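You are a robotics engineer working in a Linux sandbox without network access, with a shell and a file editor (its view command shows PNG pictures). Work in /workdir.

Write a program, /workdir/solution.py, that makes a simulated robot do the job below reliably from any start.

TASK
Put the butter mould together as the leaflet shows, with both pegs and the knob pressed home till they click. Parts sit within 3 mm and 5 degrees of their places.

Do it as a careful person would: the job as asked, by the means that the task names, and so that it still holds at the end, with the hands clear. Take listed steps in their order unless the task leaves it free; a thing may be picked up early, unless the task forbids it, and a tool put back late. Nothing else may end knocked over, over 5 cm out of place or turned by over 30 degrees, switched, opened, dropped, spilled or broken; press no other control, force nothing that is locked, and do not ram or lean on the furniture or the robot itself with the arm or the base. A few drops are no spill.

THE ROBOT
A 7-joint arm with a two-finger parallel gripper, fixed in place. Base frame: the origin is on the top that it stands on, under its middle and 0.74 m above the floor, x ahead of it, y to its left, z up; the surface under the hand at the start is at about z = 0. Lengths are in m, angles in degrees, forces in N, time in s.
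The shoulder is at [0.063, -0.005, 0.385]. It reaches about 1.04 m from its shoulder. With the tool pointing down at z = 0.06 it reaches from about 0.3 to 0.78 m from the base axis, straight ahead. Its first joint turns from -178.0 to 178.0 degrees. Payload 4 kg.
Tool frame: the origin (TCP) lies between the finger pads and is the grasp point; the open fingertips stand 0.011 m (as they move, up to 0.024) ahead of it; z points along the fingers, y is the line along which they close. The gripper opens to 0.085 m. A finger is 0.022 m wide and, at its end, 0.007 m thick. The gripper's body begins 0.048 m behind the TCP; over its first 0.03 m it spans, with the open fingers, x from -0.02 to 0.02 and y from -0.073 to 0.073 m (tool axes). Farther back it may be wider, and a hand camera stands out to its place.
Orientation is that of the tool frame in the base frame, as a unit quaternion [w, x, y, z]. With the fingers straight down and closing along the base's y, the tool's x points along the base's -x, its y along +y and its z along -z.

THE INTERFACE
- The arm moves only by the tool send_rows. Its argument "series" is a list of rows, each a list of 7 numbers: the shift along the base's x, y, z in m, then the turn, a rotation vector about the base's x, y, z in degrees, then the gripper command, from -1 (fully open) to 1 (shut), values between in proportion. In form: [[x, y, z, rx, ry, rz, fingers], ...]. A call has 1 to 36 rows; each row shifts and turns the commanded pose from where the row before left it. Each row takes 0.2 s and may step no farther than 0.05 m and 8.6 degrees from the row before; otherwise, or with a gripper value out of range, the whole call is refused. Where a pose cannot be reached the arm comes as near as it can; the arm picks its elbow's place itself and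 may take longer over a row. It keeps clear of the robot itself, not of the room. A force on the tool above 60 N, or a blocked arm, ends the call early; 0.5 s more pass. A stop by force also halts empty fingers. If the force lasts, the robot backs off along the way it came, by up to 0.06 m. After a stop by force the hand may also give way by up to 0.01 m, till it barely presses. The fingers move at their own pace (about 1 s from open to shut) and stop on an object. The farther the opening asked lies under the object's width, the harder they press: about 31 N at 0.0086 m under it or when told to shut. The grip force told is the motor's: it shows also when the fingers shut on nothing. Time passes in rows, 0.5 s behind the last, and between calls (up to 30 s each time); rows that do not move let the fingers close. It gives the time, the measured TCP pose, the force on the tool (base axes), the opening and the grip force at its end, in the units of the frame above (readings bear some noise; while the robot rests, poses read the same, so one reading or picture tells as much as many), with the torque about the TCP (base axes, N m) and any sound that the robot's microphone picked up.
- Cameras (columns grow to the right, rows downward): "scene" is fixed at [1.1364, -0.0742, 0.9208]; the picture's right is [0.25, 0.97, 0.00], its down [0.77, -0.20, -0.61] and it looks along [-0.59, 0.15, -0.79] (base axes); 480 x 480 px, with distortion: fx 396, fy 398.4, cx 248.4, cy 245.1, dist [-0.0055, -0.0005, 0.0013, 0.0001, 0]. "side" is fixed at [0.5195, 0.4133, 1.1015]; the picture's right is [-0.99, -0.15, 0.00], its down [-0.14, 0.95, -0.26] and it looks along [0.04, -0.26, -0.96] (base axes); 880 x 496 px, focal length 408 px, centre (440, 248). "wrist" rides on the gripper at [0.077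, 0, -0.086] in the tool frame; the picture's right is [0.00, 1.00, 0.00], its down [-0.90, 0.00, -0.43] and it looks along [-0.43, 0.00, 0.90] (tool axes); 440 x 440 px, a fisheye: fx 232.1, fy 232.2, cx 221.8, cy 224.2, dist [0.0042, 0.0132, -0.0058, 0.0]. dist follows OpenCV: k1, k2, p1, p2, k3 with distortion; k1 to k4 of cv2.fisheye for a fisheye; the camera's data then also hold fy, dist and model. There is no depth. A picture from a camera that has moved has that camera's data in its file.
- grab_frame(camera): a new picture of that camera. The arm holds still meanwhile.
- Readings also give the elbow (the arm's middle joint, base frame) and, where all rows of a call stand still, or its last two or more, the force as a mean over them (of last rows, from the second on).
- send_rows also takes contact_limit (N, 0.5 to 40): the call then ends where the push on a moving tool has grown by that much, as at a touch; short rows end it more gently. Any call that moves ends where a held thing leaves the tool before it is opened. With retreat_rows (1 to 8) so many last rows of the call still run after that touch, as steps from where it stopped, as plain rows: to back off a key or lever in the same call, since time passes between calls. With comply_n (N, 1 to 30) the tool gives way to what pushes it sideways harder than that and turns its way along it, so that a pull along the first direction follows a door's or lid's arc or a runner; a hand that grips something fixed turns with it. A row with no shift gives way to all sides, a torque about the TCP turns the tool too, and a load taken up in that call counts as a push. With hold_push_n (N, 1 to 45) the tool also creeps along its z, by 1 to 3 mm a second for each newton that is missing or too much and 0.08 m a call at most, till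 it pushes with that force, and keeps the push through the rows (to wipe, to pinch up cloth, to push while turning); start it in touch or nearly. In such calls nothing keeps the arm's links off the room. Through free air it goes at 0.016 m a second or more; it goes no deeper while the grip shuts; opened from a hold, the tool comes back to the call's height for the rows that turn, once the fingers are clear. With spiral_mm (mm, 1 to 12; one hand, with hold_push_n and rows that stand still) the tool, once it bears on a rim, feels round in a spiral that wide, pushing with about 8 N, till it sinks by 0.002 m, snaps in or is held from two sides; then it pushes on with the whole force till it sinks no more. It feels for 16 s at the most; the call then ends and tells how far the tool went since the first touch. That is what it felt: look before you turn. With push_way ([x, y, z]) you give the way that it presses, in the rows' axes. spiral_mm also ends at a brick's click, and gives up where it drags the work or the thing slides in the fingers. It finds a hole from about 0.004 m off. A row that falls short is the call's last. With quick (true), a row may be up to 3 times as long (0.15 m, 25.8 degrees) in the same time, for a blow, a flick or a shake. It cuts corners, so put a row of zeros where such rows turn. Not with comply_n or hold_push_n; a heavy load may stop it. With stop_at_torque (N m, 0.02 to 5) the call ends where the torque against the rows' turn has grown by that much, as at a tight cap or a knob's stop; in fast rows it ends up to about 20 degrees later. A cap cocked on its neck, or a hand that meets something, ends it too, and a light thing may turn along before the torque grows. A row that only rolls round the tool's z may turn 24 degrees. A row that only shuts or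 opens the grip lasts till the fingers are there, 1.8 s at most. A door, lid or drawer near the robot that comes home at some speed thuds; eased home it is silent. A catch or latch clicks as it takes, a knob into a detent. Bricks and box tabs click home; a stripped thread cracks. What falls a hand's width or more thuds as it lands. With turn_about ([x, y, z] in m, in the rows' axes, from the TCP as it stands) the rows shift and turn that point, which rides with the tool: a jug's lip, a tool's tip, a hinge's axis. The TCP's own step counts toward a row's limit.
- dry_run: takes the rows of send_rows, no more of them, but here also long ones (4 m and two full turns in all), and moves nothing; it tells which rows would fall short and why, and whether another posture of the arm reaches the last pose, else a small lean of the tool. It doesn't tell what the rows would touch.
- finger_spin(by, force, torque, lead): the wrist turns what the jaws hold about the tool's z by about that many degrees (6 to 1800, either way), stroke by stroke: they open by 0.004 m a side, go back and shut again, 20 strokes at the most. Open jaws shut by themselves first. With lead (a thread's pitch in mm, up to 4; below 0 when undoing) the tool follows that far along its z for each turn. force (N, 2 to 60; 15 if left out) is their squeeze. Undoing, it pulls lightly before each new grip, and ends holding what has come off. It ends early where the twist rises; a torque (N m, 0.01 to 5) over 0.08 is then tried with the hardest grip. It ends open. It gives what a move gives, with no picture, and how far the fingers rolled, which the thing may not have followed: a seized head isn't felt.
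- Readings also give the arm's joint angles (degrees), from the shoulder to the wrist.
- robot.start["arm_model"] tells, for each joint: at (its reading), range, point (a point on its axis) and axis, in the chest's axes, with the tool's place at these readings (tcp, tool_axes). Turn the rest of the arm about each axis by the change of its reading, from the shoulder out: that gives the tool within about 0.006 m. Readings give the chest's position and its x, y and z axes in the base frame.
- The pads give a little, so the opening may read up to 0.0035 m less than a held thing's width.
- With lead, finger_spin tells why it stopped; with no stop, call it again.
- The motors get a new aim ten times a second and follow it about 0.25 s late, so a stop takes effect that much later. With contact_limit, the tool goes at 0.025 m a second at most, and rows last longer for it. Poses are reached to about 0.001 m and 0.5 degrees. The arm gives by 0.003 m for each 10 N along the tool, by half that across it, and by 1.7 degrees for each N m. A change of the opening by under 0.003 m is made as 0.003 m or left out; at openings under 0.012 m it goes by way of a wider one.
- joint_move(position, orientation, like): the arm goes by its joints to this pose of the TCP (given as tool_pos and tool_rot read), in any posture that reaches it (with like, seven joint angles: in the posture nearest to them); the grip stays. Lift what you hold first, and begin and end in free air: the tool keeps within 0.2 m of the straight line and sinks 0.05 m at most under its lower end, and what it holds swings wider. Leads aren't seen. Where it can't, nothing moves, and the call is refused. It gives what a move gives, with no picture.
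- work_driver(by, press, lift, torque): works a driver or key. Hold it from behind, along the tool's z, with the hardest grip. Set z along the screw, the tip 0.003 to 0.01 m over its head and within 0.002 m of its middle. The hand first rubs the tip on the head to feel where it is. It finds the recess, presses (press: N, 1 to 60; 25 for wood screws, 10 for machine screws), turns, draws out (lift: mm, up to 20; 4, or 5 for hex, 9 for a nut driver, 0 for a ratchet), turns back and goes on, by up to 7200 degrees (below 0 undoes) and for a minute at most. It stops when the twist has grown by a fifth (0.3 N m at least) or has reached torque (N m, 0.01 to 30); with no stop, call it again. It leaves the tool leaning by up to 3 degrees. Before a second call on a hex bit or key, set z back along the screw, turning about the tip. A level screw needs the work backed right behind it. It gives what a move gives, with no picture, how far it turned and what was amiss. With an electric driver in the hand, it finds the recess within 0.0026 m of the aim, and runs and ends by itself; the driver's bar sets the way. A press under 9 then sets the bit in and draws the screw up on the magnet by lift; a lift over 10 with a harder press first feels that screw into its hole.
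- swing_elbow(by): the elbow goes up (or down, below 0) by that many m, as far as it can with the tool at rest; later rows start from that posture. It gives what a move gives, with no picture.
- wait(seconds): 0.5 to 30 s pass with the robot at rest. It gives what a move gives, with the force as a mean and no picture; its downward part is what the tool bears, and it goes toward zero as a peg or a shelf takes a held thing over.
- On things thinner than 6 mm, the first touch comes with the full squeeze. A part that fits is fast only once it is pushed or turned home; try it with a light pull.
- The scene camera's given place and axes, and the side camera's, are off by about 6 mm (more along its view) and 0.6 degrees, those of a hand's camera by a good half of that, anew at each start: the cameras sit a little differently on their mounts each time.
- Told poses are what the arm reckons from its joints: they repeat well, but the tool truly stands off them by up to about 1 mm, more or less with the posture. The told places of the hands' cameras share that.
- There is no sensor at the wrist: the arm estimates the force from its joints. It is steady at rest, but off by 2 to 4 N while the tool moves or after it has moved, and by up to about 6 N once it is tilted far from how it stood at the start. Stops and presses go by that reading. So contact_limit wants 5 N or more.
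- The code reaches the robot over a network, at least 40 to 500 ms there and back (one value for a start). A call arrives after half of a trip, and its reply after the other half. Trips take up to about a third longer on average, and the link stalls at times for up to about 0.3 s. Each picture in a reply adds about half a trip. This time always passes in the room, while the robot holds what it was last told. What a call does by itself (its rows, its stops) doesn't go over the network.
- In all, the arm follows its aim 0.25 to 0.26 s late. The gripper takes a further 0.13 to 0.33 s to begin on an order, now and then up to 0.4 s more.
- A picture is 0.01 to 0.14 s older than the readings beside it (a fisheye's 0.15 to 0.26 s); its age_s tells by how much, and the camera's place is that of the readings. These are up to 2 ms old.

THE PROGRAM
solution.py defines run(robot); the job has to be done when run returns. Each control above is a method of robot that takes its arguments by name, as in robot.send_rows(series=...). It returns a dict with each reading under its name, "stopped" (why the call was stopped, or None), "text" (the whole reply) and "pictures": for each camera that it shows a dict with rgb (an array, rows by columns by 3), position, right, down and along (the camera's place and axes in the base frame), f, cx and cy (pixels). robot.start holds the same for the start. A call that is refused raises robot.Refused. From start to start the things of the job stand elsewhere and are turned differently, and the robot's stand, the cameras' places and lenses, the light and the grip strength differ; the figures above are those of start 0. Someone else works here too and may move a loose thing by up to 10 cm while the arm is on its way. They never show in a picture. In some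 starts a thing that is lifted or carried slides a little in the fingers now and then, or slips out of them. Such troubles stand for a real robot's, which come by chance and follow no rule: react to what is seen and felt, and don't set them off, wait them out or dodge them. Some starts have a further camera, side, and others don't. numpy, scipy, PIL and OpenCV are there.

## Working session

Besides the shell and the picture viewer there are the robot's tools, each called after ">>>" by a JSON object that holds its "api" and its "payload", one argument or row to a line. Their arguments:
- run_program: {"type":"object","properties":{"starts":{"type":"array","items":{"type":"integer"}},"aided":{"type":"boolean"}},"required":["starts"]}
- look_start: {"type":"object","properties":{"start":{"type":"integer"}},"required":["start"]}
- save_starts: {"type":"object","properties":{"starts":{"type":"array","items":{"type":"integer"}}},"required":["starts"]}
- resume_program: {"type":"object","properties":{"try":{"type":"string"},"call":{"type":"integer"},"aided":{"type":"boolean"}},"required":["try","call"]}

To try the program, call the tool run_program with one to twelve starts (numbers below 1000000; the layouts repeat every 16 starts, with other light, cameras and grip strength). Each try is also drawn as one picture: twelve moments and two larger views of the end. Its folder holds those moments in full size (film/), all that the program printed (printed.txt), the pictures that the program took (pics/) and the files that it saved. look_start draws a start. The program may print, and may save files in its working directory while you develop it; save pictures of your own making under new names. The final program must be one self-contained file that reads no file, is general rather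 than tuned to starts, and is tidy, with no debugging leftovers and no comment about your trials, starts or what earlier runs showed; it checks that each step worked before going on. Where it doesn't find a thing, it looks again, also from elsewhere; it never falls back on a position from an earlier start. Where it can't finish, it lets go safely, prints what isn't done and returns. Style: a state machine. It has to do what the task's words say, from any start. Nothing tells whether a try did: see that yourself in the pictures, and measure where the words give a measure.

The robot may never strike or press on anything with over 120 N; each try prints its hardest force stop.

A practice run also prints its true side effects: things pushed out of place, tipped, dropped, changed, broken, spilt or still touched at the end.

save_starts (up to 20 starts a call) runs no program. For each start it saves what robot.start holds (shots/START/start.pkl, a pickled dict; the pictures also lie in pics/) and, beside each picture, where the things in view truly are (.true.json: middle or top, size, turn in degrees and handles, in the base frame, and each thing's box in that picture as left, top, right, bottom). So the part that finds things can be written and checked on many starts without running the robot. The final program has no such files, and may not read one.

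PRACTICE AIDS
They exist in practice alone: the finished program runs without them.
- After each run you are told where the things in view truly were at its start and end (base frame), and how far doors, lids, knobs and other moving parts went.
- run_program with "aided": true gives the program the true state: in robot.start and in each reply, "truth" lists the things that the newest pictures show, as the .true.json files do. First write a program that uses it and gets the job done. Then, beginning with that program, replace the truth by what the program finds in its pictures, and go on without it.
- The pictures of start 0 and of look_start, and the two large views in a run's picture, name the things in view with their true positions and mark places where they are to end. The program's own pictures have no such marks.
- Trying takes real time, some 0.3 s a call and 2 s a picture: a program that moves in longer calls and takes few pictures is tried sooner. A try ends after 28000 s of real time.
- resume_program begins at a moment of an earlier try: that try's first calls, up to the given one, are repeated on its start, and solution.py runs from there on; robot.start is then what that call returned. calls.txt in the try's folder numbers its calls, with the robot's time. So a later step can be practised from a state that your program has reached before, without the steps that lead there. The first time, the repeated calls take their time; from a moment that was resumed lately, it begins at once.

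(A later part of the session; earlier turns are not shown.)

```bash
cd /workdir && cat src/40_arm.py src/45_plan.py
```

```text
# ---------------------------------------------------------------- the arm

def tool_pose(p, yaw, pitch=0.0):
    """Fingers down, the camera looking toward heading `yaw`; `pitch` swings the fingers that way."""
    return pose(turn(Z, yaw) @ turn(Y, 180 - pitch), p)


class Kinematics:
    """Shoulder-elbow-wrist model of the arm, good enough to choose postures."""

    def __init__(self, start):
        model = start["arm_model"]
        points = np.array(model["point"]) + start["chest position"]
        self.shoulder = np.r_[points[0, :2], points[1, 2]]
        self.upper = np.linalg.norm(points[3] - points[1])
        self.fore = np.linalg.norm(points[5] - points[3])
        self.hand = np.linalg.norm(np.array(model["tcp"]) - model["point"][5])
        self.range = np.array(model["range"], float)

    def forward(self, q):
        upper = turn(Z, q[0]) @ turn(Y, q[1]) @ turn(Z, -q[2])
        fore = upper @ turn(Y, q[3])
        hand = fore @ turn(Z, -q[4]) @ turn(Y, q[5]) @ turn(Z, 180 - q[6])
        return pose(hand, self.shoulder + self.upper * upper[:, 2] + self.fore * fore[:, 2] + self.hand * hand[:, 2])

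    def solve(self, T):
        """Joint angles with the elbow upright and the forearm twisted least; None where the pose is out of reach."""
        line = T[:3, 3] - self.hand * T[:3, 2] - self.shoulder
        span = np.linalg.norm(line)
        bend = (span ** 2 - self.upper ** 2 - self.fore ** 2) / (2 * self.upper * self.fore)
        if abs(bend) >= 1:
            return None
        lift = np.arccos((self.upper ** 2 + span ** 2 - self.fore ** 2) / (2 * self.upper * span))
        q1, q2, q4 = heading(line), np.degrees(np.arccos(line[2] / span) - lift), np.degrees(np.arccos(bend))
        R = (turn(Z, q1) @ turn(Y, q2 + q4)).T @ T[:3, :3]
        q5, q6, q7 = -heading(R[:, 2]), np.degrees(np.arccos(np.clip(R[2, 2], -1, 1))), -heading((R[2, 0], -R[2, 1]))
        if abs(q5) > 90:
            q5, q6, q7 = wrap(q5 + 180), -q6, wrap(q7 + 180)
        return np.array([q1, q2, 0, q4, q5, q6, q7])

    def strain(self, T):
        """How near the joints come to their limits at this tool pose; inf where it is not to be reached."""
        q = self.solve(T)
        if q is None:
            return np.inf
        room = np.minimum(q - self.range[:, 0], self.range[:, 1] - q)
        slack = np.r_[room - (70, 5, 10, 3, 25, 8, 15), q[3] - 22, 160 - abs(q[6] + q[4] * np.cos(np.radians(q[5])))]
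        easy = np.array([15, 15, 15, 6, 40, 15, 25, 25, 25])
        sideways = (q[4] * min(1.0, abs(q[5]) / 12) / 65) ** 4
        return (np.clip(1 - slack / easy, 0, 1) ** 2).sum() + sideways if slack.min() > 0 else np.inf

    def outward(self, radius, azimuth, height):
        """The pose with the fingers down and the last joint at mid-range."""
        return tool_pose(np.r_[self.shoulder[:2] + radius * turn(Z, azimuth)[:2, 0], height], azimuth + 180)


class Arm:
    """Moves the robot and keeps track of the pose that it aims at."""

    def __init__(self, robot):
        self.robot = robot
        self.kinematics = Kinematics(robot.start)
        self.reading = robot.start
        self.aim = self.measured
        self.grip = -1.0
        self.clicked = False

    @property
    def measured(self):
        w, x, y, z = self.reading["tool_rot"]
        return pose(Rotation.from_quat([x, y, z, w]).as_matrix(), self.reading["tool_pos"])

    @property
    def width(self):
        return self.reading["gripper_width"]

    @property
    def joints(self):
        return np.array(self.reading["joint angles"], float)

    def arrived(self, T):
        distance, degrees = apart(T, self.measured)
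        return not self.reading["stopped"] and distance < 3 * MM and degrees < 2.5

    def send(self, series, **options):
        self.reading = self.robot.send_rows(series=[[*map(float, row), self.grip] for row in series], **options)
        self.clicked |= "click" in self.reading["text"].lower()

    def follow(self, poses, **options):
        """Runs through the poses, one to a row, and comes to rest; tells whether the last was reached."""
        poses = poses + poses[-1:]
        for first in range(0, len(poses), 36):
            series = []
            for T in poses[first:first + 36]:
                series.append(np.r_[T[:3, 3] - self.aim[:3, 3], np.degrees(rotvec(T[:3, :3] @ self.aim[:3, :3].T))])
                self.aim = T
            self.send(series, **options)
            if not self.arrived(self.aim):
                self.aim = self.measured
                return False
        self.aim = between(self.aim, self.measured, 0.5)
        return True

    def line(self, T, pace=0.02, **options):
        distance, degrees = apart(self.aim, T)
        n = int(max(distance / pace, degrees / 5)) + 1
        return self.follow([between(self.aim, T, k / n) for k in range(1, n + 1)], **options)

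    def rise(self, by, pace=0.01, **options):
        return self.line(moved(self.aim, by * Z), pace, **options)

    def push_down(self, force, **options):
        self.send([np.zeros(6)] * 4, hold_push_n=force, push_way=[0, 0, -1], **options)
        self.aim = self.measured

    def swing(self, T, like):
        """Goes to T by the joints, into the posture nearest to the one given."""
        x, y, z, w = map(float, Rotation.from_matrix(T[:3, :3]).as_quat())
        try:
            self.reading = self.robot.joint_move(position=T[:3, 3].tolist(), orientation=[w, x, y, z], like=like.tolist())
        except self.robot.Refused:
            return False
        there = self.arrived(T)
        self.aim = between(T, self.measured, 0.5 if there else 1.0)
        return there

    def jaws(self, opening):
        self.grip = float(np.clip(1 - 2 * opening / SPAN, -1, 1))
        self.send([np.zeros(6)])
# ---------------------------------------------------------------- choosing grips and ways

TILT_LIMIT = 56
BACK = 0.07
MARGINS = ((5 * MM, 0.0), (3.3 * MM, 0.7), (2.2 * MM, 2.0))
REGRIP = 12.0

Plan = collections.namedtuple("Plan", "cost grip width tool opening direct")
Stance = collections.namedtuple("Stance", "cost tool opening")
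NOWHERE = Stance(np.inf, None, None)


def crowding(gap):
    """The cost of passing a thing at this distance."""
    return np.where(gap > 0.9 * MM, (3 * MM / np.clip(gap, 0.9 * MM, 6 * MM)) ** 2 - 0.25, np.inf)


def leaning(tools):
    tilt = np.degrees(np.arccos(np.clip(-tools[..., 2, 2], -1, 1)))
    return np.where(tilt < TILT_LIMIT, (tilt / 25) ** 2, np.inf)


def tip_corners(openings):
    """The corners of both fingertips (tool frame) for each of the openings."""
    corners = [(np.full_like(openings, x), side * (openings / 2 + y), fingertip(openings))
               for x in (-11 * MM, 0, 11 * MM) for y in (0, 7 * MM) for side in (-1, 1)]
    return np.moveaxis(np.array(corners), -1, 0)


@functools.lru_cache(maxsize=None)
def grips(kind):
    """Every way to hold a kind of thing: the tool's poses in its frame, the widths between the pads, the costs."""
    found = []
    offsets = (0, 3, -3, 6, -6) if kind.round else (0,)
    for axis, width, point, awkward in kind.holds:
        _, skin, berth = hand(round(width) + 2)
        skin = np.r_[skin[(berth > 0) & (berth < 8 * MM)], skin[berth == 10 * MM][::3]]
        for side, degrees, offset in itertools.product((1, -1), np.arange(0, 360, 7.5), offsets):
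            z = turn(axis, degrees) @ np.roll(axis, 1)
            R = np.c_[np.cross(side * axis, z), side * axis, z]
            for bite, shallow in ((2, 4.0), (4, 2.0), (7, 0.7), (11, 0.2), (16, 0.0)):
                G = pose(R, np.array(point) * MM + R @ (offset * MM, 0, bite * MM - fingertip(width * MM)))
                inside = apply(inv(G), kind.skin)
                depth = fingertip(width * MM) - inside[np.abs(inside[:, 0]) < 11 * MM, 2].min()
                if depth > 38 * MM or kind.shape.distance(apply(G, skin)).min() < 1.5 * MM:
                    break
                found.append((G, width * MM, awkward + shallow + (offset / 6) ** 2 + max(0, depth / MM - 26) / 6))
    return tuple(map(np.array, zip(*found)))


@functools.lru_cache(maxsize=None)
def table_costs(kind):
    """For each rest and grip, the cost of that grip on a bare table."""
    G, widths, _ = grips(kind)
    costs = []
    for rest in kind.rests:
        tools = (rest @ kind.symmetries)[None] @ G[:, None]
        heights = np.einsum("gsj,gpj->gsp", tools[..., 2, :3], tip_corners(widths)) + tools[..., 2, 3:]
        steady = np.abs(rest[2, :3]).max() > 0.999 or kind is not COLLAR
        costs.append((leaning(tools) + crowding(heights.min(2))).min(1) + (0 if steady else np.inf))
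    return np.array(costs)


@functools.lru_cache(maxsize=None)
def onward_costs(kind):
    """For each rest, the cost of getting a thing that lies so on a bare table upright, by regripping if need be."""
    table, own = table_costs(kind), grips(kind)[2]
    upright = leaning((kind.symmetries[None] @ grips(kind)[0][:, None])).min(1)
    onward = (table + own + upright).min(1)
    for _ in kind.rests:
        onward = np.minimum(onward, (table + own + (table + onward[:, None]).min(0)).min(1) + REGRIP)
    return onward


class Planner:
    """Chooses grips, places and ways that keep the hand clear of things and within the arm's reach."""

    def __init__(self, world, kinematics):
        self.world, self.kinematics = world, kinematics

    def clearance(self, tools, opening, *but):
        _, skin, berth = hand(round(opening / MM))
        return (self.world.gaps(np.array([apply(T, skin) for T in tools]), *but) - berth).min()

    def stance(self, tool, width, part):
        """What it costs to work at this pose, coming or going open along the fingers and shut straight up."""
        back = [tool @ shift(z=-d) for d in (0, 0.012, 0.03, BACK)]
        up = [moved(tool, d * Z) for d in (0, 0.012, 0.03, 0.06, 0.12)]
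        cost = self.kinematics.strain(tool) + 0.5 * max(self.kinematics.strain(T) for T in (back[-1], up[-1]))
        if np.isinf(cost):
            return NOWHERE
        shut, best = self.clearance(up[:-1], width, part), NOWHERE
        for margin, tight in MARGINS:
            if tight + crowding(shut) < best.cost:
                opening = width + 2 * margin
                room = tight + float(crowding(min(shut, self.clearance(back, opening, part))))
                best = min(best, Stance(room, tool, opening), key=lambda stance: stance.cost)
        return best._replace(cost=best.cost + cost + float(leaning(tool)))

    def bounds(self, part, poses, extra, G, widths):
        """The tool poses of each grip on the part at each of its poses, and for each a cost that it can't go under."""
        tools = poses[None] @ G[:, None]
        least = leaning(tools) + extra
        g, s = np.nonzero(np.isfinite(least))
        for k in range(0, len(g), 4000):
            i, j = g[k:k + 4000], s[k:k + 4000]
            tips = np.concatenate([tip_corners(widths[i] + more) for more in (0, 2 * MARGINS[-1][0])], axis=1)
            P = np.einsum("nij,npj->npi", tools[i, j, :3, :3], tips) + tools[i, j, None, :3, 3]
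            least[i, j] += crowding(self.world.gaps(P, part, reach=6 * MM).min(1))
        return tools, least

    def best_stance(self, part, tools, least, extra, width, limit):
        best = NOWHERE
        for k in np.argsort(least):
            if not least[k] < min(limit, best.cost - 0.1):
                break
            stance = self.stance(tools[k], width, part)
            if stance.cost + extra[k] < best.cost:
                best = stance._replace(cost=stance.cost + extra[k])
        return best

    def goal_poses(self, step):
        """The poses at which the part may be let go, and what letting go early costs."""
        early = step.clicks if len(step.clicks) else np.zeros(1)
        poses = [self.world.mould.T @ shift(z=z) @ step.T @ step.kind.symmetries for z in early]
        return np.concatenate(poses), np.repeat(early / (7 * MM), len(poses[0]))

    def fetch(self, part, step, T=None, shunned=()):
        """The best grip on the part: one that takes it to its place, or else to the table for a better one."""
        kind = part.kind
        G, widths, own = grips(kind)
        own = own + sum(4.0 * (np.abs(G - grip).max((1, 2)) < 0.14) for grip in shunned)
        poses = (part.T if T is None else T) @ kind.symmetries
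        picks, pick_least = self.bounds(part, poses, 0.0, G, widths)
        usable = np.flatnonzero(np.isfinite(pick_least.min(1)))
        G, widths, own, picks, pick_least = (array[usable] for array in (G, widths, own, picks, pick_least))
        detour = (table_costs(kind)[:, usable] + onward_costs(kind)[:, None]).min(0) + REGRIP
        goals, early = self.goal_poses(step)
        puts, put_least = self.bounds(part, goals, early if step.kind is kind else np.inf, G, widths)
        least = own + pick_least.min(1) + np.minimum(put_least.min(1), detour)
        best = None
        for g in np.argsort(least)[:400]:
            limit = best.cost - 0.2 if best else np.inf
            if not least[g] < limit:
                break
            pick = self.best_stance(part, picks[g], pick_least[g], np.zeros(len(poses)), widths[g],
                                    limit - least[g] + pick_least[g].min())
            left = limit - own[g] - pick.cost if pick.tool is not None else -np.inf
            put = self.best_stance(part, puts[g], put_least[g], early, widths[g], min(left, detour[g]))
            if min(put.cost, detour[g]) < left:
                best = Plan(own[g] + pick.cost + min(put.cost, detour[g]), G[g], widths[g], pick.tool, pick.opening,
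                            put.cost < detour[g])
        return best

    def put(self, part, grip, width, poses, extra):
        """The best stance for letting go of a held part at one of these poses."""
        tools, least = self.bounds(part, poses, extra, grip[None], np.array([width]))
        return self.best_stance(part, tools[0], least[0], extra, width, np.inf)

    def lay_down(self, part, grip, width, step):
        """The best stance for laying a held part on a free spot of the table, to take it up anew."""
        kind = part.kind
        spots = np.array([(x, y, 0.012) for x in np.arange(0.1, 0.7, 0.02) for y in np.arange(-0.35, 0.6, 0.02)])
        around = spots[:, None] + ring(kind.radius + 0.03, 0, 12)
        free = np.min([np.minimum(thing.distance(spots), thing.distance(around).min(1) + 0.03)
                       for thing in self.world.things(part) + [self.world.stand]], axis=0)
        free = np.minimum(free, self.world.inland(spots) - kind.radius + 0.03)
        radius = np.linalg.norm(spots[:, :2] - self.kinematics.shoulder[:2], axis=1)
        merit = np.minimum(free, 0.11) - 0.4 * np.abs(radius - 0.45) - 0.04 * np.linalg.norm(spots - part.middle, axis=1)
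        options = []
        for k in np.argsort(-merit)[:60:15]:
            for rest, onward, steady in zip(kind.rests, onward_costs(kind), np.isfinite(table_costs(kind)).any(1)):
                for yaw in range(0, 360, 45) if steady and np.isfinite(onward) else ():
                    T = shift(*spots[k, :2]) @ spin(Z, yaw) @ rest
                    stance = self.put(part, grip, width, T @ kind.symmetries, np.zeros(len(kind.symmetries)))
                    options += [(stance.cost + onward, stance, T)] * (stance.tool is not None)
            if options:
                break
        options.sort(key=lambda option: option[0])
        for _, stance, T in options[:6]:
            if step.kind is not kind or self.fetch(part, step, T):
                return stance
        return options[0][1] if options else NOWHERE

    def route(self, A, joints, B, points, *but):
        """The lowest safe way from A to B for these points of the tool frame: up, across and down.

        Gives the poses over A and B and the postures that lead from one to the other; none for a short, straight way.
        """
        K = self.kinematics
        distance, degrees = apart(A, B)
        upright = K.solve(A)
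        drift = np.zeros(7) if upright is None else joints - upright
        straight = distance < 0.16 and degrees < 25 and np.abs(drift[:4]).max() < 25
        for height in np.arange(max(A[2, 3], B[2, 3]), 0.5, 0.02):
            up, over = (moved(T, (height - T[2, 3]) * Z) for T in (A, B))
            if K.solve(over) is None:
                break
            first, last = joints if K.solve(up) is None else K.solve(up) + drift, K.solve(over)
            share = np.linspace(0, 1, 25)
            across = [between(up, over, t) if straight else K.forward(first + t * (last - first)) for t in share]
            legs = 0 if straight else int(abs(last[0] - first[0]) / 65) + 1
            found = up, [first + (last - first) * (k + 1) / legs for k in range(legs)], over
            if self.world.gaps(np.array([apply(T, points) for T in across]), *but).min() > (0.015 if straight else 0.035):
                break
        return found
```

```bash
cd /workdir && cat src/50_job.py
```

```text
# ---------------------------------------------------------------- the job

SLIDES = ((0, 0, 0), (0, 5, 0), (0, -5, 0), (5, 0, 0), (-5, 0, 0), (0, 0, 8), (0, 0, -8))
HOPS = [(0, 0)] + [r * turn(Z, degrees)[:2, 0] for r, n in ((1.6 * MM, 6), (3.1 * MM, 10)) for degrees in np.arange(n) * 360 / n]


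class Job:
    """The state machine: each state is a method that does one thing, checks it, and gives the next state."""

    SURVEY = ((0.45, -45, 0.38), (0.52, -25, 0.38), (0.56, -5, 0.35), (0.45, 15, 0.33), (0.38, 40, 0.33), (0.36, 65, 0.33),
              (0.36, 90, 0.33))
    PATIENCE = 14

    def __init__(self, robot):
        self.robot, self.arm = robot, Arm(robot)
        self.camera, self.world = Camera(), World()
        self.planner = Planner(self.world, self.arm.kinematics)
        self.eye = apply(inv(self.arm.measured), robot.start["pictures"]["wrist"]["position"])
        self.placed, self.visits = [], collections.Counter()
        self.step = self.part = self.plan = self.grip = self.stance = None
        self.views, self.shunned, self.dropped = [], [], False

    def run(self):
        state = self.survey
        while state:
            self.visits[state.__name__] += 1
            state = self.give_up() if self.visits[state.__name__] > self.PATIENCE else state()

    # ---- looking and moving

    def picture(self):
        shot = self.robot.grab_frame(camera="wrist")["pictures"]["wrist"]
        view = View(shot, self.camera, self.arm.measured, self.arm.width)
        return view if self.world.edges is None else self.world.screen(view)

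    def holding(self):
        return self.grip is not None and -5 * MM < self.arm.width - self.plan.width < 4 * MM

    def travel(self, T):
        """Takes the hand, with what it holds, to T by a safe way."""
        arm = self.arm
        points, but = hand(round(arm.width / MM))[1][::2], []
        if self.grip is not None:
            points, but = np.r_[points, apply(inv(self.grip), self.part.kind.skin[::3])], [self.part]
        if arm.kinematics.solve(T) is None:
            return False
        up, postures, over = self.planner.route(arm.aim, arm.joints, T, points, *but)
        there = apart(arm.aim, up)[0] < 2 * MM or arm.line(up, 0.025)
        for q in postures:
            there = there and arm.swing(over if q is postures[-1] else arm.kinematics.forward(q), q)
        if there and not postures and apart(over, T)[0] > 2 * MM:
            there = arm.line(over, 0.025)
        return there and arm.line(T, 0.025)

    def vantage(self, p, distance, aside=0.0, yaw=0.0):
        """A free tool pose from which the camera sees p at about this distance, turned by `yaw` if it can be."""
        azimuth = heading(p - self.arm.kinematics.shoulder)
        options = []
        for more, swing, lean in itertools.product((0, 0.04, 0.08), (0, 45, -45, 90, -90), (0, 15, -15, 30)):
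            R = tool_pose((0, 0, 0), azimuth + 180 + yaw + swing, lean)[:3, :3]
            T = pose(R, p - R @ (self.eye + (distance + more) * unit((-0.15, aside, 1))))
            options.append((self.arm.kinematics.strain(T) + more / 0.02 + abs(swing) / 45 + abs(lean) / 20, T))
        for cost, T in sorted(options, key=lambda option: option[0]):
            if np.isfinite(cost) and self.planner.clearance([T], SPAN) > 0.02:
                return T
        return None

    def look_from(self, poses):
        return [self.picture() for T in poses if T is not None and self.travel(T)]

    def look_at(self, p, distance=0.19):
        """Two views of a spot, from either side; each new look at it is taken from somewhere else."""
        yaw = (0, 40, -40, 80, -80)[(self.visits["locate"] + self.visits["search"] - 1) % 5]
        return self.look_from([self.vantage(p, distance, aside, yaw) for aside in (-0.28, 0.28)])

    def look_round(self):
        """Views of the whole table, from a little elsewhere each time."""
        shift_by = (0, 1, -1)[(self.visits["survey"] + self.visits["search"] - 1) % 3]
        K = self.arm.kinematics
        return self.look_from([K.outward(radius + 0.05 * shift_by, azimuth + 8 * shift_by, height)
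                               for radius, azimuth, height in self.SURVEY])

    def sight_mould(self, views):
        """Fits the mould to the views, and looks for it in them where it has been moved; tells whether it is seen."""
        world, mould = self.world, self.world.mould
        shape, others = mould.kind.shape, world.near(mould.middle, 0.2, mould)
        level = shift(*mould.T[:2, 3]) @ spin(Z, heading(mould.T[:3, 0]))
        T, support = fit(shape, level, views, others, level, spread(0.3, 0.3, 0.15, 0.02, 0.02, 0.15), (3, 3, 2.5, 2.5))
        U, better = fit(shape, level, views, others, level, spread(3, 3, 0.15, 0.02, 0.02, 1.5), (9, 7, 5, 4, 3, 2.5, 2.5))
        if max(support, better) < 0.33:
            score, found = world.search(mould, world.chart(views, mould.middle, 0.28))
            if score > 0.6:
                level = min((found @ flip for flip in BASE.flips), key=lambda F: angle(F[:3, 0], T[:3, 0]))
                U, better = fit(shape, level, views, others, level, spread(3, 3, 0.15, 0.02, 0.02, 1.5), (6, 4, 3, 2.5, 2.5))
        if better > support + 0.04:
            T, support = U, better
        self.support = support, better
        if support > 0.33:
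            mould.T = T
        return support > 0.33

    def sight_part(self, view):
        """Finds how the part sits in the fingers, from this view and those since it last slid; tells whether it slid."""
        shape, view = self.part.kind.shape, view.from_hand()
        pads = shift(z=fingertip(self.plan.width) - 10 * MM)
        steady, loose = spread(0.25, 0.15, 0.15, 0.15, 0.2, 0.3), spread(3, 0.15, 3, 0.3, 5, 0.5)
        _, support = fit(shape, inv(self.grip), [view], [], pads, steady, (3, 3, 2.5, 2.5))
        starts = [pads @ shift(x * MM, 0, z * MM) @ spin(Y, degrees) @ inv(pads) @ inv(self.grip)
                  for x, z, degrees in SLIDES]
        U, better = max((fit(shape, T, [view], [], pads, loose, (6, 5, 4, 3, 2.5, 2.5)) for T in starts), key=lambda found: found[1])
        self.support = support, better, (pose_step(inv(pads) @ U @ self.grip @ pads) * np.r_[[1e3] * 3, [57.3] * 3])
        slid = better > support + 0.12
        if slid:
            self.seat, self.views = U, []
        self.views = self.views[-3:] + [view]
        self.grip = inv(fit(shape, self.seat, self.views, [], pads, steady / len(self.views) ** 0.5, (3, 3, 2.5, 2.5))[0])
        self.part.T = self.arm.measured @ inv(self.grip)
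        return slid

    def hover(self, height):
        """The tool pose that holds the part this high over its place."""
        mould = self.world.mould.T
        return mould @ shift(z=height) @ self.goal @ self.grip

    def height(self):
        """How high over its place the held part stands."""
        return (self.arm.measured[:3, 3] - self.hover(0)[:3, 3]) @ self.world.mould.T[:3, 2]

    # ---- states

    def survey(self):
        arm, world, camera = self.arm, self.world, self.camera
        arm.line(moved(arm.aim, max(0.4 - arm.aim[2, 3], 0) * Z))
        views = self.look_round()
        if len(views) < 3:
            return self.survey
        camera.learn_colour(views)
        chart = Chart(views, world.LOW, world.HIGH, 6 * MM)
        world.learn_table(chart)
        world.find(world.leaflet, chart)
        self.views = [world.screen(view) for view in views]
        world.find(world.mould, world.chart(views))
        if world.mould.T is None:
            return self.survey
        world.mould.T = calibrate(camera, BASE.shape, world.mould.T, views)
        chart = world.chart(views)
        world.find_boards(chart)
        for part in world.loose:
            world.find(part, chart)
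        return self.calibrate

    def calibrate(self):
        mould = self.world.mould
        views = self.look_from([self.vantage(mould.middle, 0.2, 0, yaw) for yaw in (-120, -40, 40, 120)])
        mount = self.camera.mount
        for _ in range(2):
            T = calibrate(self.camera, BASE.shape, mould.T, views)
            if len(views) > 2 and fit(BASE.shape, T, views, [], T, spread(1, 1, 0.1, 0.1, 0.1, 0.5), (3, 3))[1] > 0.5:
                mould.T = T
                return self.choose
            self.camera.mount = mount
            self.sight_mould(views[-1:])
        return self.survey

    def choose(self):
        if len(self.placed) == len(STEPS):
            return self.finish
        self.visits.clear()
        self.step, self.shunned, self.dropped = STEPS[len(self.placed)], [], False
        self.part = min((part for part in self.world.loose if part.kind is self.step.kind),
                        key=lambda part: np.inf if part.T is None else np.linalg.norm(part.middle[:2]))
        return self.locate

    def locate(self):
        world, part = self.world, self.part
        if part.T is None:
            return self.search
        spot = part.middle
        self.views = self.look_at(spot)
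        if not self.views:
            return self.search
        world.track(part, self.views, closely=True, anyhow=self.dropped)
        if part.T is None:
            self.last_seen = spot
            return self.search
        if np.linalg.norm(part.middle - spot) > 0.04:
            return self.locate
        for other in world.loose:
            if other is not part and other.T is not None and other.distance(part.middle) < part.kind.radius + 0.04:
                world.track(other, self.views)
        return self.plan_grip

    def search(self):
        world = self.world
        views = self.look_round()
        if views:
            chart = world.chart(views)
            for part in world.loose:
                if part.T is not None and world.judge(part.kind, part.T, views, (7, 6, 5, 4, 3, 3), but=[part])[0] < 0.6:
                    part.T = None
            for part in world.loose:
                if part.T is None:
                    world.find(part, chart, anyhow=self.dropped and part is self.part)
        return self.locate

    def plan_grip(self):
        self.plan = self.planner.fetch(self.part, self.step, shunned=self.shunned)
        return self.approach if self.plan else self.locate

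    def approach(self):
        arm, world, part, plan = self.arm, self.world, self.part, self.plan
        if not self.travel(plan.tool @ shift(z=-BACK)):
            self.shunned.append(plan.grip)
            return self.locate
        view = self.picture()
        others = [other for other in world.near(part.middle, part.kind.radius + 0.08, part) if other.kind.holds]
        score, T = world.judge(part.kind, part.T, [view], (5, 4, 3, 3), leeway=0.3, but=[part])
        if score < 0.8 or np.linalg.norm(apply(T, part.kind.middle) - part.middle) > 3.5 * MM:
            return self.locate
        T = fit(part.kind.shape, part.T, [view], others, frame_at(part.middle), spread(1, 1, 0.03, 0.02, 0.02, 1), (4, 3, 2.5, 2.5))[0]
        self.plan = plan._replace(tool=T @ inv(part.T) @ plan.tool)
        part.T = T
        return self.grasp

    def grasp(self):
        arm, plan = self.arm, self.plan
        arm.jaws(plan.opening)
        there = arm.line(plan.tool @ shift(z=-0.045)) and arm.line(plan.tool, 3 * MM, contact_limit=8)
        if there or np.linalg.norm(arm.measured[:3, 3] - plan.tool[:3, 3]) < 1.5 * MM:
            arm.jaws(0)
            self.grip = plan.grip
            if self.holding():
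                return self.lift
            self.grip = None
            arm.jaws(plan.opening)
        self.shunned.append(plan.grip)
        arm.line(plan.tool @ shift(z=-BACK), 8 * MM)
        arm.jaws(SPAN)
        return self.locate

    def lift(self):
        arm = self.arm
        if not (arm.rise(0.024, 4 * MM) and arm.rise(0.05) and self.holding()):
            return self.recover
        self.views, self.seat = [], inv(self.grip)
        self.sight_part(self.picture())
        return self.carry if self.plan.direct else self.lay_down

    def carry(self):
        planner, mould = self.planner, self.world.mould
        self.stance = planner.put(self.part, self.grip, self.plan.width, *planner.goal_poses(self.step))
        if self.stance.tool is None:
            return self.lay_down
        release = inv(mould.T) @ self.stance.tool @ inv(self.grip)
        self.early = apply(release, self.step.kind.middle)[2] - apply(self.step.T, self.step.kind.middle)[2]
        self.goal = shift(z=-self.early) @ release
        if not (self.travel(self.hover(self.step.depth + 0.045)) and self.holding()):
            return self.recover
        return self.align

    def align(self):
        arm = self.arm
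        for above in (0.045, 0.016, 0.007):
            if not (arm.line(self.hover(self.step.depth + above), 8 * MM) and self.holding()):
                return self.recover
            view = self.picture()
            self.sight_part(view)
            self.sight_mould([view])
        return self.insert

    def lower(self, aside=(0, 0)):
        """Lets the part down toward its place, this far to one side of it, till it is there or meets something."""
        arm, height = self.arm, self.height()
        arm.line(moved(self.hover(height), np.r_[aside, 0]))
        arm.line(moved(self.hover(self.early or -3 * MM), np.r_[aside, 0]), 1.6 * MM, contact_limit=8)
        self.say("    lowered", np.array(aside) * 1e3, "%.1f" % (self.height() * 1e3))
        return self.height()

    def insert(self):
        arm, step = self.arm, self.step
        arm.clicked = False
        arm.line(self.hover(step.depth + 0.004))
        enough = max(self.early, {PEG: 12 * MM, KNOB: 6 * MM}.get(step.kind, 0)) + 2.5 * MM
        height = self.lower()
        if step.kind.round:
            for aside in HOPS[1:]:
                if height < enough or not self.holding():
                    break
                arm.rise(2.5 * MM)
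                height = self.lower(aside)
        elif height > enough and self.holding():
            arm.push_down(10, spiral_mm=3)
            height = self.height()
            if enough < height < step.depth - 3 * MM:
                height = self.lower()
        if not self.holding():
            return self.recover
        if height < enough:
            return self.trim if step.kind in (PLUNGER, YOKE) else self.release
        arm.rise(step.depth + 0.02 - self.height(), 5 * MM)
        return self.align

    def trim(self):
        """Centres a part that has play in its place."""
        height = self.height()
        for _ in range(2):
            self.arm.line(self.hover(height + 1 * MM), 1 * MM)
        return self.release

    def release(self):
        arm = self.arm
        self.part.T = arm.measured @ inv(self.grip)
        self.let_go(self.stance.opening)
        return self.press if len(self.step.clicks) else self.check

    def let_go(self, opening):
        arm = self.arm
        arm.jaws(opening)
        self.grip = None
        arm.line(arm.aim @ shift(z=-BACK), 8 * MM)
        arm.jaws(SPAN)

    def press(self):
        arm, step, mould = self.arm, self.step, self.world.mould
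        top = apply(mould.T @ step.T, (0, 0, step.kind.corners[:, 2].max() + fingertip(0)))
        tools = [tool_pose(top, heading(mould.T[:3, 0]) + yaw) for yaw in range(0, 360, 30)]
        tool = min(tools, key=lambda T: arm.kinematics.strain(T) + crowding(self.planner.clearance([T], 0, self.part))
                   + 0.002 * angle(T[:3, 0], arm.aim[:3, 0]))
        if not self.travel(moved(tool, 0.045 * Z)):
            return self.press
        arm.jaws(0)
        arm.line(moved(tool, 0.02 * Z))
        arm.line(moved(tool, -0.03 * Z), 1.5 * MM, contact_limit=30)
        print("press %.1f" % ((arm.measured[2, 3] - top[2]) * 1e3), arm.clicked, end=" ")
        if not arm.clicked:
            arm.push_down(45)
            arm.push_down(45)
            print("%.1f" % ((arm.measured[2, 3] - top[2]) * 1e3), arm.clicked, end=" ")
        arm.line(moved(tool, 0.05 * Z), 8 * MM)
        arm.jaws(SPAN)
        return self.check

    def check(self):
        world, step, part = self.world, self.step, self.part
        view = self.picture()
        part.T = world.mould.T @ step.T
        self.sight_mould([view])
        T, support = fit(step.kind.shape, world.mould.T @ step.T, [view], [world.mould], frame_at(part.middle),
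                         spread(1.5, 1.5, 1.5, 1, 1, 1), (6, 5, 4, 3, 2.5, 2.5))
        self.say("    check %.2f" % support, _d(inv(world.mould.T @ step.T) @ T))
        self.placed.append(step)
        world.loose.remove(part)
        shape = copy.deepcopy(world.mould.kind.shape).add(step.kind.shape, step.T)
        world.mould.kind = Kind("mould", shape, "wood", flips=[Z], dyed=Shape().solid(-110, 110, -55, 55, 19, 32))
        return self.choose

    def lay_down(self):
        arm, part = self.arm, self.part
        stance = self.planner.lay_down(part, self.grip, self.plan.width, self.step)
        if stance.tool is None:
            return self.give_up
        if not (self.travel(moved(stance.tool, 0.03 * Z)) and self.holding()):
            return self.recover
        arm.line(moved(stance.tool, -3 * MM * Z), 2 * MM, contact_limit=6)
        part.T = arm.measured @ inv(self.grip)
        self.let_go(stance.opening)
        return self.locate

    def recover(self):
        arm = self.arm
        if self.holding():
            return self.carry
        self.part.T = arm.measured @ inv(self.grip)
        self.part.T = moved(self.part.T, (0.015 - self.part.middle[2]) * Z)
        self.grip, self.dropped = None, True
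        arm.rise(0.05)
        arm.jaws(SPAN)
        return self.locate

    def finish(self):
        self.arm.rise(0.08)
        print("The butter mould is put together.")

    def give_up(self):
        print("Not done:", ", ".join(step.kind.name for step in STEPS[len(self.placed):]))


def run(robot):
    Job(robot).run()
```

```bash
cd /workdir && cat dev_tail.py dev.py mk.sh lg.sh ov.py build.py; ls runs | tail -8; ls runs/014_start11 | head -20
```

```text
# ================= development hooks (not part of the final program)
import pickle as _pk, time as _time
np.set_printoptions(precision=2, suppress=True, linewidth=220)
_LOG = []
def _draw(v, items, sc=2):
    im = cv2.resize(np.clip(v.image[..., ::-1], 0, 255).astype(np.uint8), None, fx=sc, fy=sc, interpolation=cv2.INTER_CUBIC)
    for th in items:
        l, n = visible_contour(v, th.kind.shape, th.T, [o for o in items if o is not th])
        for p in (v.project(apply(th.T, l)) + .5) * sc - .5:
            cv2.circle(im, (int(p[0] * 16), int(p[1] * 16)), 8, (0, 0, 255), -1, cv2.LINE_AA, 4)
    return im
def _d(T):
    d = pose_step(T); return np.r_[d[:3] * 1e3, np.degrees(d[3:])]
_run0 = Job.run
def _run(self):
    log = open('log.txt', 'w'); shots = []; robot = self.robot
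    def say(*a): print(*a, file=log, flush=True)
    self.say = say
    send0, pic0, sp0, sm0, tr0 = self.arm.send, self.picture, self.sight_part, self.sight_mould, self.world.track
    def send(series, **o):
        send0(series, **o); r = self.arm.reading
        extra = [l for l in r['text'].split('\n') if l and not l.startswith(('time_s', 'tool_', 'contact_', 'torque', 'gripper_', 'grasp_', 'joint a', 'elbow', 'chest', 'truth', 'mean force', 'joints allow', 'stopped in row'))]
        if o or r['stopped'] or extra or not self.arm.arrived(self.arm.aim) or (len(series) == 1 and self.arm.grip == 1):
            say('    send', len(series), o, 't%.0f' % r['time_s'], 'off', _d(inv(frame_at(self.arm.aim[:3, 3])) @ self.arm.measured @ inv(pose(self.arm.aim[:3, :3]))), 'F', np.array(r['contact_force']), 'w%.1f' % (r['gripper_width'] * 1e3), 'gf', r['grasp_force'], 'STOP ' + str(r['stopped'])[:90] if r['stopped'] else '', ' | '.join(extra)[:400])
    def picture():
        v = pic0(); shots.append(v); return v
    def sight_part(views, *a, **k):
        g = self.grip; ok = sp0(views, *a, **k); say('    part', 'SLID' if ok else '', 'vs plan', _d(inv(self.grip) @ self.plan.grip), 'sup %.2f loose %.2f' % self.support[:2], self.support[2].round(1)); return ok
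    def sight_mould(views, *a, **k):
        T = self.world.mould.T; ok = sm0(views, *a, **k); say('    mould', ok, _d(inv(T) @ self.world.mould.T)[[0, 1, 2, 5]], 'sup %.2f %.2f' % self.support); return ok
    def track(th, *a, **k):
        T, m = th.T, th.middle; s = tr0(th, *a, **k)
        say('    track', th.kind.name, '%.2f' % s, None if th.T is None else (th.middle * 1e3, (th.middle - m) * 1e3, 'tilt %.1f yaw %.1f' % (angle(th.T[:3, 2], Z), heading(th.T[:3, 0])))); return s
    self.arm.send, self.picture, self.sight_part, self.sight_mould, self.world.track = send, picture, sight_part, sight_mould, track
    sw0 = self.arm.swing
    def swing(T, q):
        ok = sw0(T, q)
        if not ok or np.abs(self.arm.joints - q).max() > 15: say('    swing', ok, q.round(0), self.arm.joints, self.arm.reading['stopped'])
        return ok
    self.arm.swing = swing
    count = [0]; trail = []
    def wrapped(name):
        f = getattr(self, name)
        def g():
            t0 = _time.process_time(); n0 = len(shots)
            say(name, self.part.kind.name if self.part else '', 'robot t%.0f' % self.arm.reading['time_s'], 'pic', count[0])
            if name in ('choose',): trail.append('|')
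            elif self.visits[name] > 1 or name in ('search', 'recover', 'lay_down', 'give_up'): trail.append(name)
            nxt = f()
            if name == 'plan_grip' and self.plan: say('    plan %.1f' % self.plan.cost, 'direct', self.plan.direct, 'w', self.plan.width, 'open', self.plan.opening, 'tilt %.0f' % angle(self.plan.tool[:3, 2], -Z), 'tcp', self.plan.grip[:3, 3] * 1e3)
            if name == 'calibrate': say('    mount', _d(self.camera.mount))
            if name in ('insert', 'trim') and self.grip is not None: say('    at', _d(inv(self.world.mould.T @ self.goal) @ self.arm.measured @ inv(self.grip)), self.arm.joints)
            for v in shots:
                items = self.world.things()
                if self.grip is not None: items = [t for t in items if t is not self.part] + [Thing(self.part.kind, v.tool @ inv(self.grip))]
                items = [t for t in items if np.linalg.norm(t.middle - v.eye) < 0.5]
                if name not in ('survey', 'calibrate'): cv2.imwrite('o%03d_%s.jpg' % (count[0], name), _draw(v, items)[:640, 80:800], [cv2.IMWRITE_JPEG_QUALITY, 88])
                _LOG.append(dict(n=count[0], state=name, image=v.raw, told=v.told, focal=v.focal, centre=v.centre, dist=v.dist, tool=v.tool, opening=v.opening, mount=self.camera.mount, table=self.camera.table, grip=self.grip, plan_grip=self.plan and self.plan.grip, part=self.part and self.part.kind.name, placed=len(self.placed), things=[(t.kind.name, t.T) for t in self.world.things()]))
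                count[0] += 1
            del shots[:]
            say('    cpu %.1f' % (_time.process_time() - t0)) if _time.process_time() - t0 > 4 else None
            return nxt
        g.__name__ = name
        return g
    for name in _STATES: setattr(self, name, wrapped(name))
    try: _run0(self)
    finally:
        _pk.dump(_LOG, open('log.pkl', 'wb')); print(' '.join(trail), 't%.0f' % self.arm.reading['time_s'])
Job.run = _run
_v0 = View.__init__
def _vi(self, picture, camera, tool, opening):
    _v0(self, picture, camera, tool, opening); self.raw = np.asarray(picture['rgb'], np.uint8); self.opening = opening
View.__init__ = _vi
_names = [n for n in Job.__dict__ if not n.startswith('_')]
_STATES = [n for n in _names[_names.index('survey'):] if n not in ('let_go', 'lower')]
import pickle,glob,re,numpy as np
def surveys():
    out={}
    for f in sorted(glob.glob('/workdir/runs/01[012]_start*/survey.pkl')):
        n=int(re.search(r'start(\d+)',f).group(1)); s,o=pickle.load(open(f,'rb'))
        tr=[]
        for t in [s['truth']]+[x[4] for x in o]:
            for th in (t['things'] if isinstance(t,dict) else t or []):
                if not any(u['name']==th['name'] and np.linalg.norm(np.array(u['centre'])-th['centre'])<.005 for u in tr): tr.append(th)
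        out[n%16]=(s,o,tr)
    return out
from core import *
NAMES={'butter mould base':BASE,'long side':LONG_SIDE,'short end':SHORT_END,'carved block':BLOCK,'plunger':PLUNGER,'yoke':YOKE,'stop collar':COLLAR,'yoke peg':PEG,'plunger knob':KNOB,'leaflet':LEAFLET,'slotted board':RACK,'butter board':BOARD}
def true_pose(t):
    k=NAMES[t['name']]; R=turn(Z,t['yaw'])
    mid=k.middle if k is not RACK else np.array([0,0,.009])
    return pose(R,np.array(t['centre'])-R@mid)
def draw(v,items,sc=3,colour=(0,0,255)):
    im=cv2.resize(np.clip(v.image[...,::-1],0,255).astype(np.uint8),None,fx=sc,fy=sc,interpolation=cv2.INTER_CUBIC)
    for th in items:
        if th.T is None: continue
        l,n=visible_contour(v,th.kind.shape,th.T,[o for o in items if o is not th and o.T is not None])
        for p in (v.project(apply(th.T,l))+.5)*sc-.5: cv2.circle(im,(int(p[0]*16),int(p[1]*16)),11,colour,-1,cv2.LINE_AA,4)
    return im
def survey_views(o,cam):
    V=[View(x[1],cam,x[2],x[3]) for x in o if x[0]!='scene']; cam.learn_colour(V); return V
KINDS={k.name:k for k in (BASE,LONG_SIDE,SHORT_END,BLOCK,PLUNGER,YOKE,COLLAR,PEG,KNOB,LEAFLET,RACK,BOARD)}
def load(run): return pickle.load(open('/workdir/runs/%s/log.pkl'%run,'rb'))
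def view_of(e,cam=None):
    if cam is None:
        cam=Camera(); cam.mount=e['mount']; cam.table=e['table']; cam.margin=5
    T=e['told']
    return View(dict(rgb=e['image'],right=T[:3,0],down=T[:3,1],along=T[:3,2],position=T[:3,3],f=e['focal'][0],fy=e['focal'][1],cx=e['centre'][0],cy=e['centre'][1],dist=e['dist']),cam,e['tool'],e['opening'])
def dd(T):
    d=pose_step(T); return np.r_[d[:3]*1e3,np.degrees(d[3:])]
def mould_of(e): return [T for n,T in e['things'] if n in('base','mould')][0]
np.set_printoptions(precision=2,suppress=True,linewidth=200)
cd /workdir; python build.py; cat core.py dev_tail.py > solution.py; python -c "import ast;ast.parse(open('/workdir/solution.py').read())"
sed -e 's/array//g; s/  */ /g; s/\[ /[/g; s/ \]/]/g' runs/$1/log.txt | grep -v -E "^(plan_grip|lift|release|check|approach|grasp|carry|trim|choose)" | sed -n "${2:-1},${3:-9999}p" | cut -c1-${4:-260}
import sys,glob,cv2,tools
run=sys.argv[1]; ims=[]
for n in sys.argv[2:]:
    f=glob.glob('/workdir/runs/%s/o%03d_*.jpg'%(run,int(n)))[0]; im=cv2.imread(f); cv2.putText(im,f.split('/')[-1],(5,20),0,.7,(255,255,0),2); ims.append(im)
tools.sheet(ims,min(len(ims),2 if len(ims)==4 else 3),'/workdir/v/ov.jpg',1 if len(ims)<=4 else 0.85)
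import glob,sys
s='\n\n'.join(open(f).read() for f in sorted(glob.glob('/workdir/src/*.py')))
open('/workdir/core.py','w').write(s)
012_start26
012_start27
012_start28
012_start29
012_start30
012_start31
013_start11
014_start11
calls.txt
film
film.png
log.pkl
log.txt
o010_locate.jpg
o011_locate.jpg
o012_approach.jpg
o013_lift.jpg
o014_align.jpg
o015_align.jpg
o016_align.jpg
o017_check.jpg
o018_locate.jpg
o019_locate.jpg
o020_approach.jpg
o021_lift.jpg
o022_align.jpg
o023_align.jpg
o024_align.jpg
```

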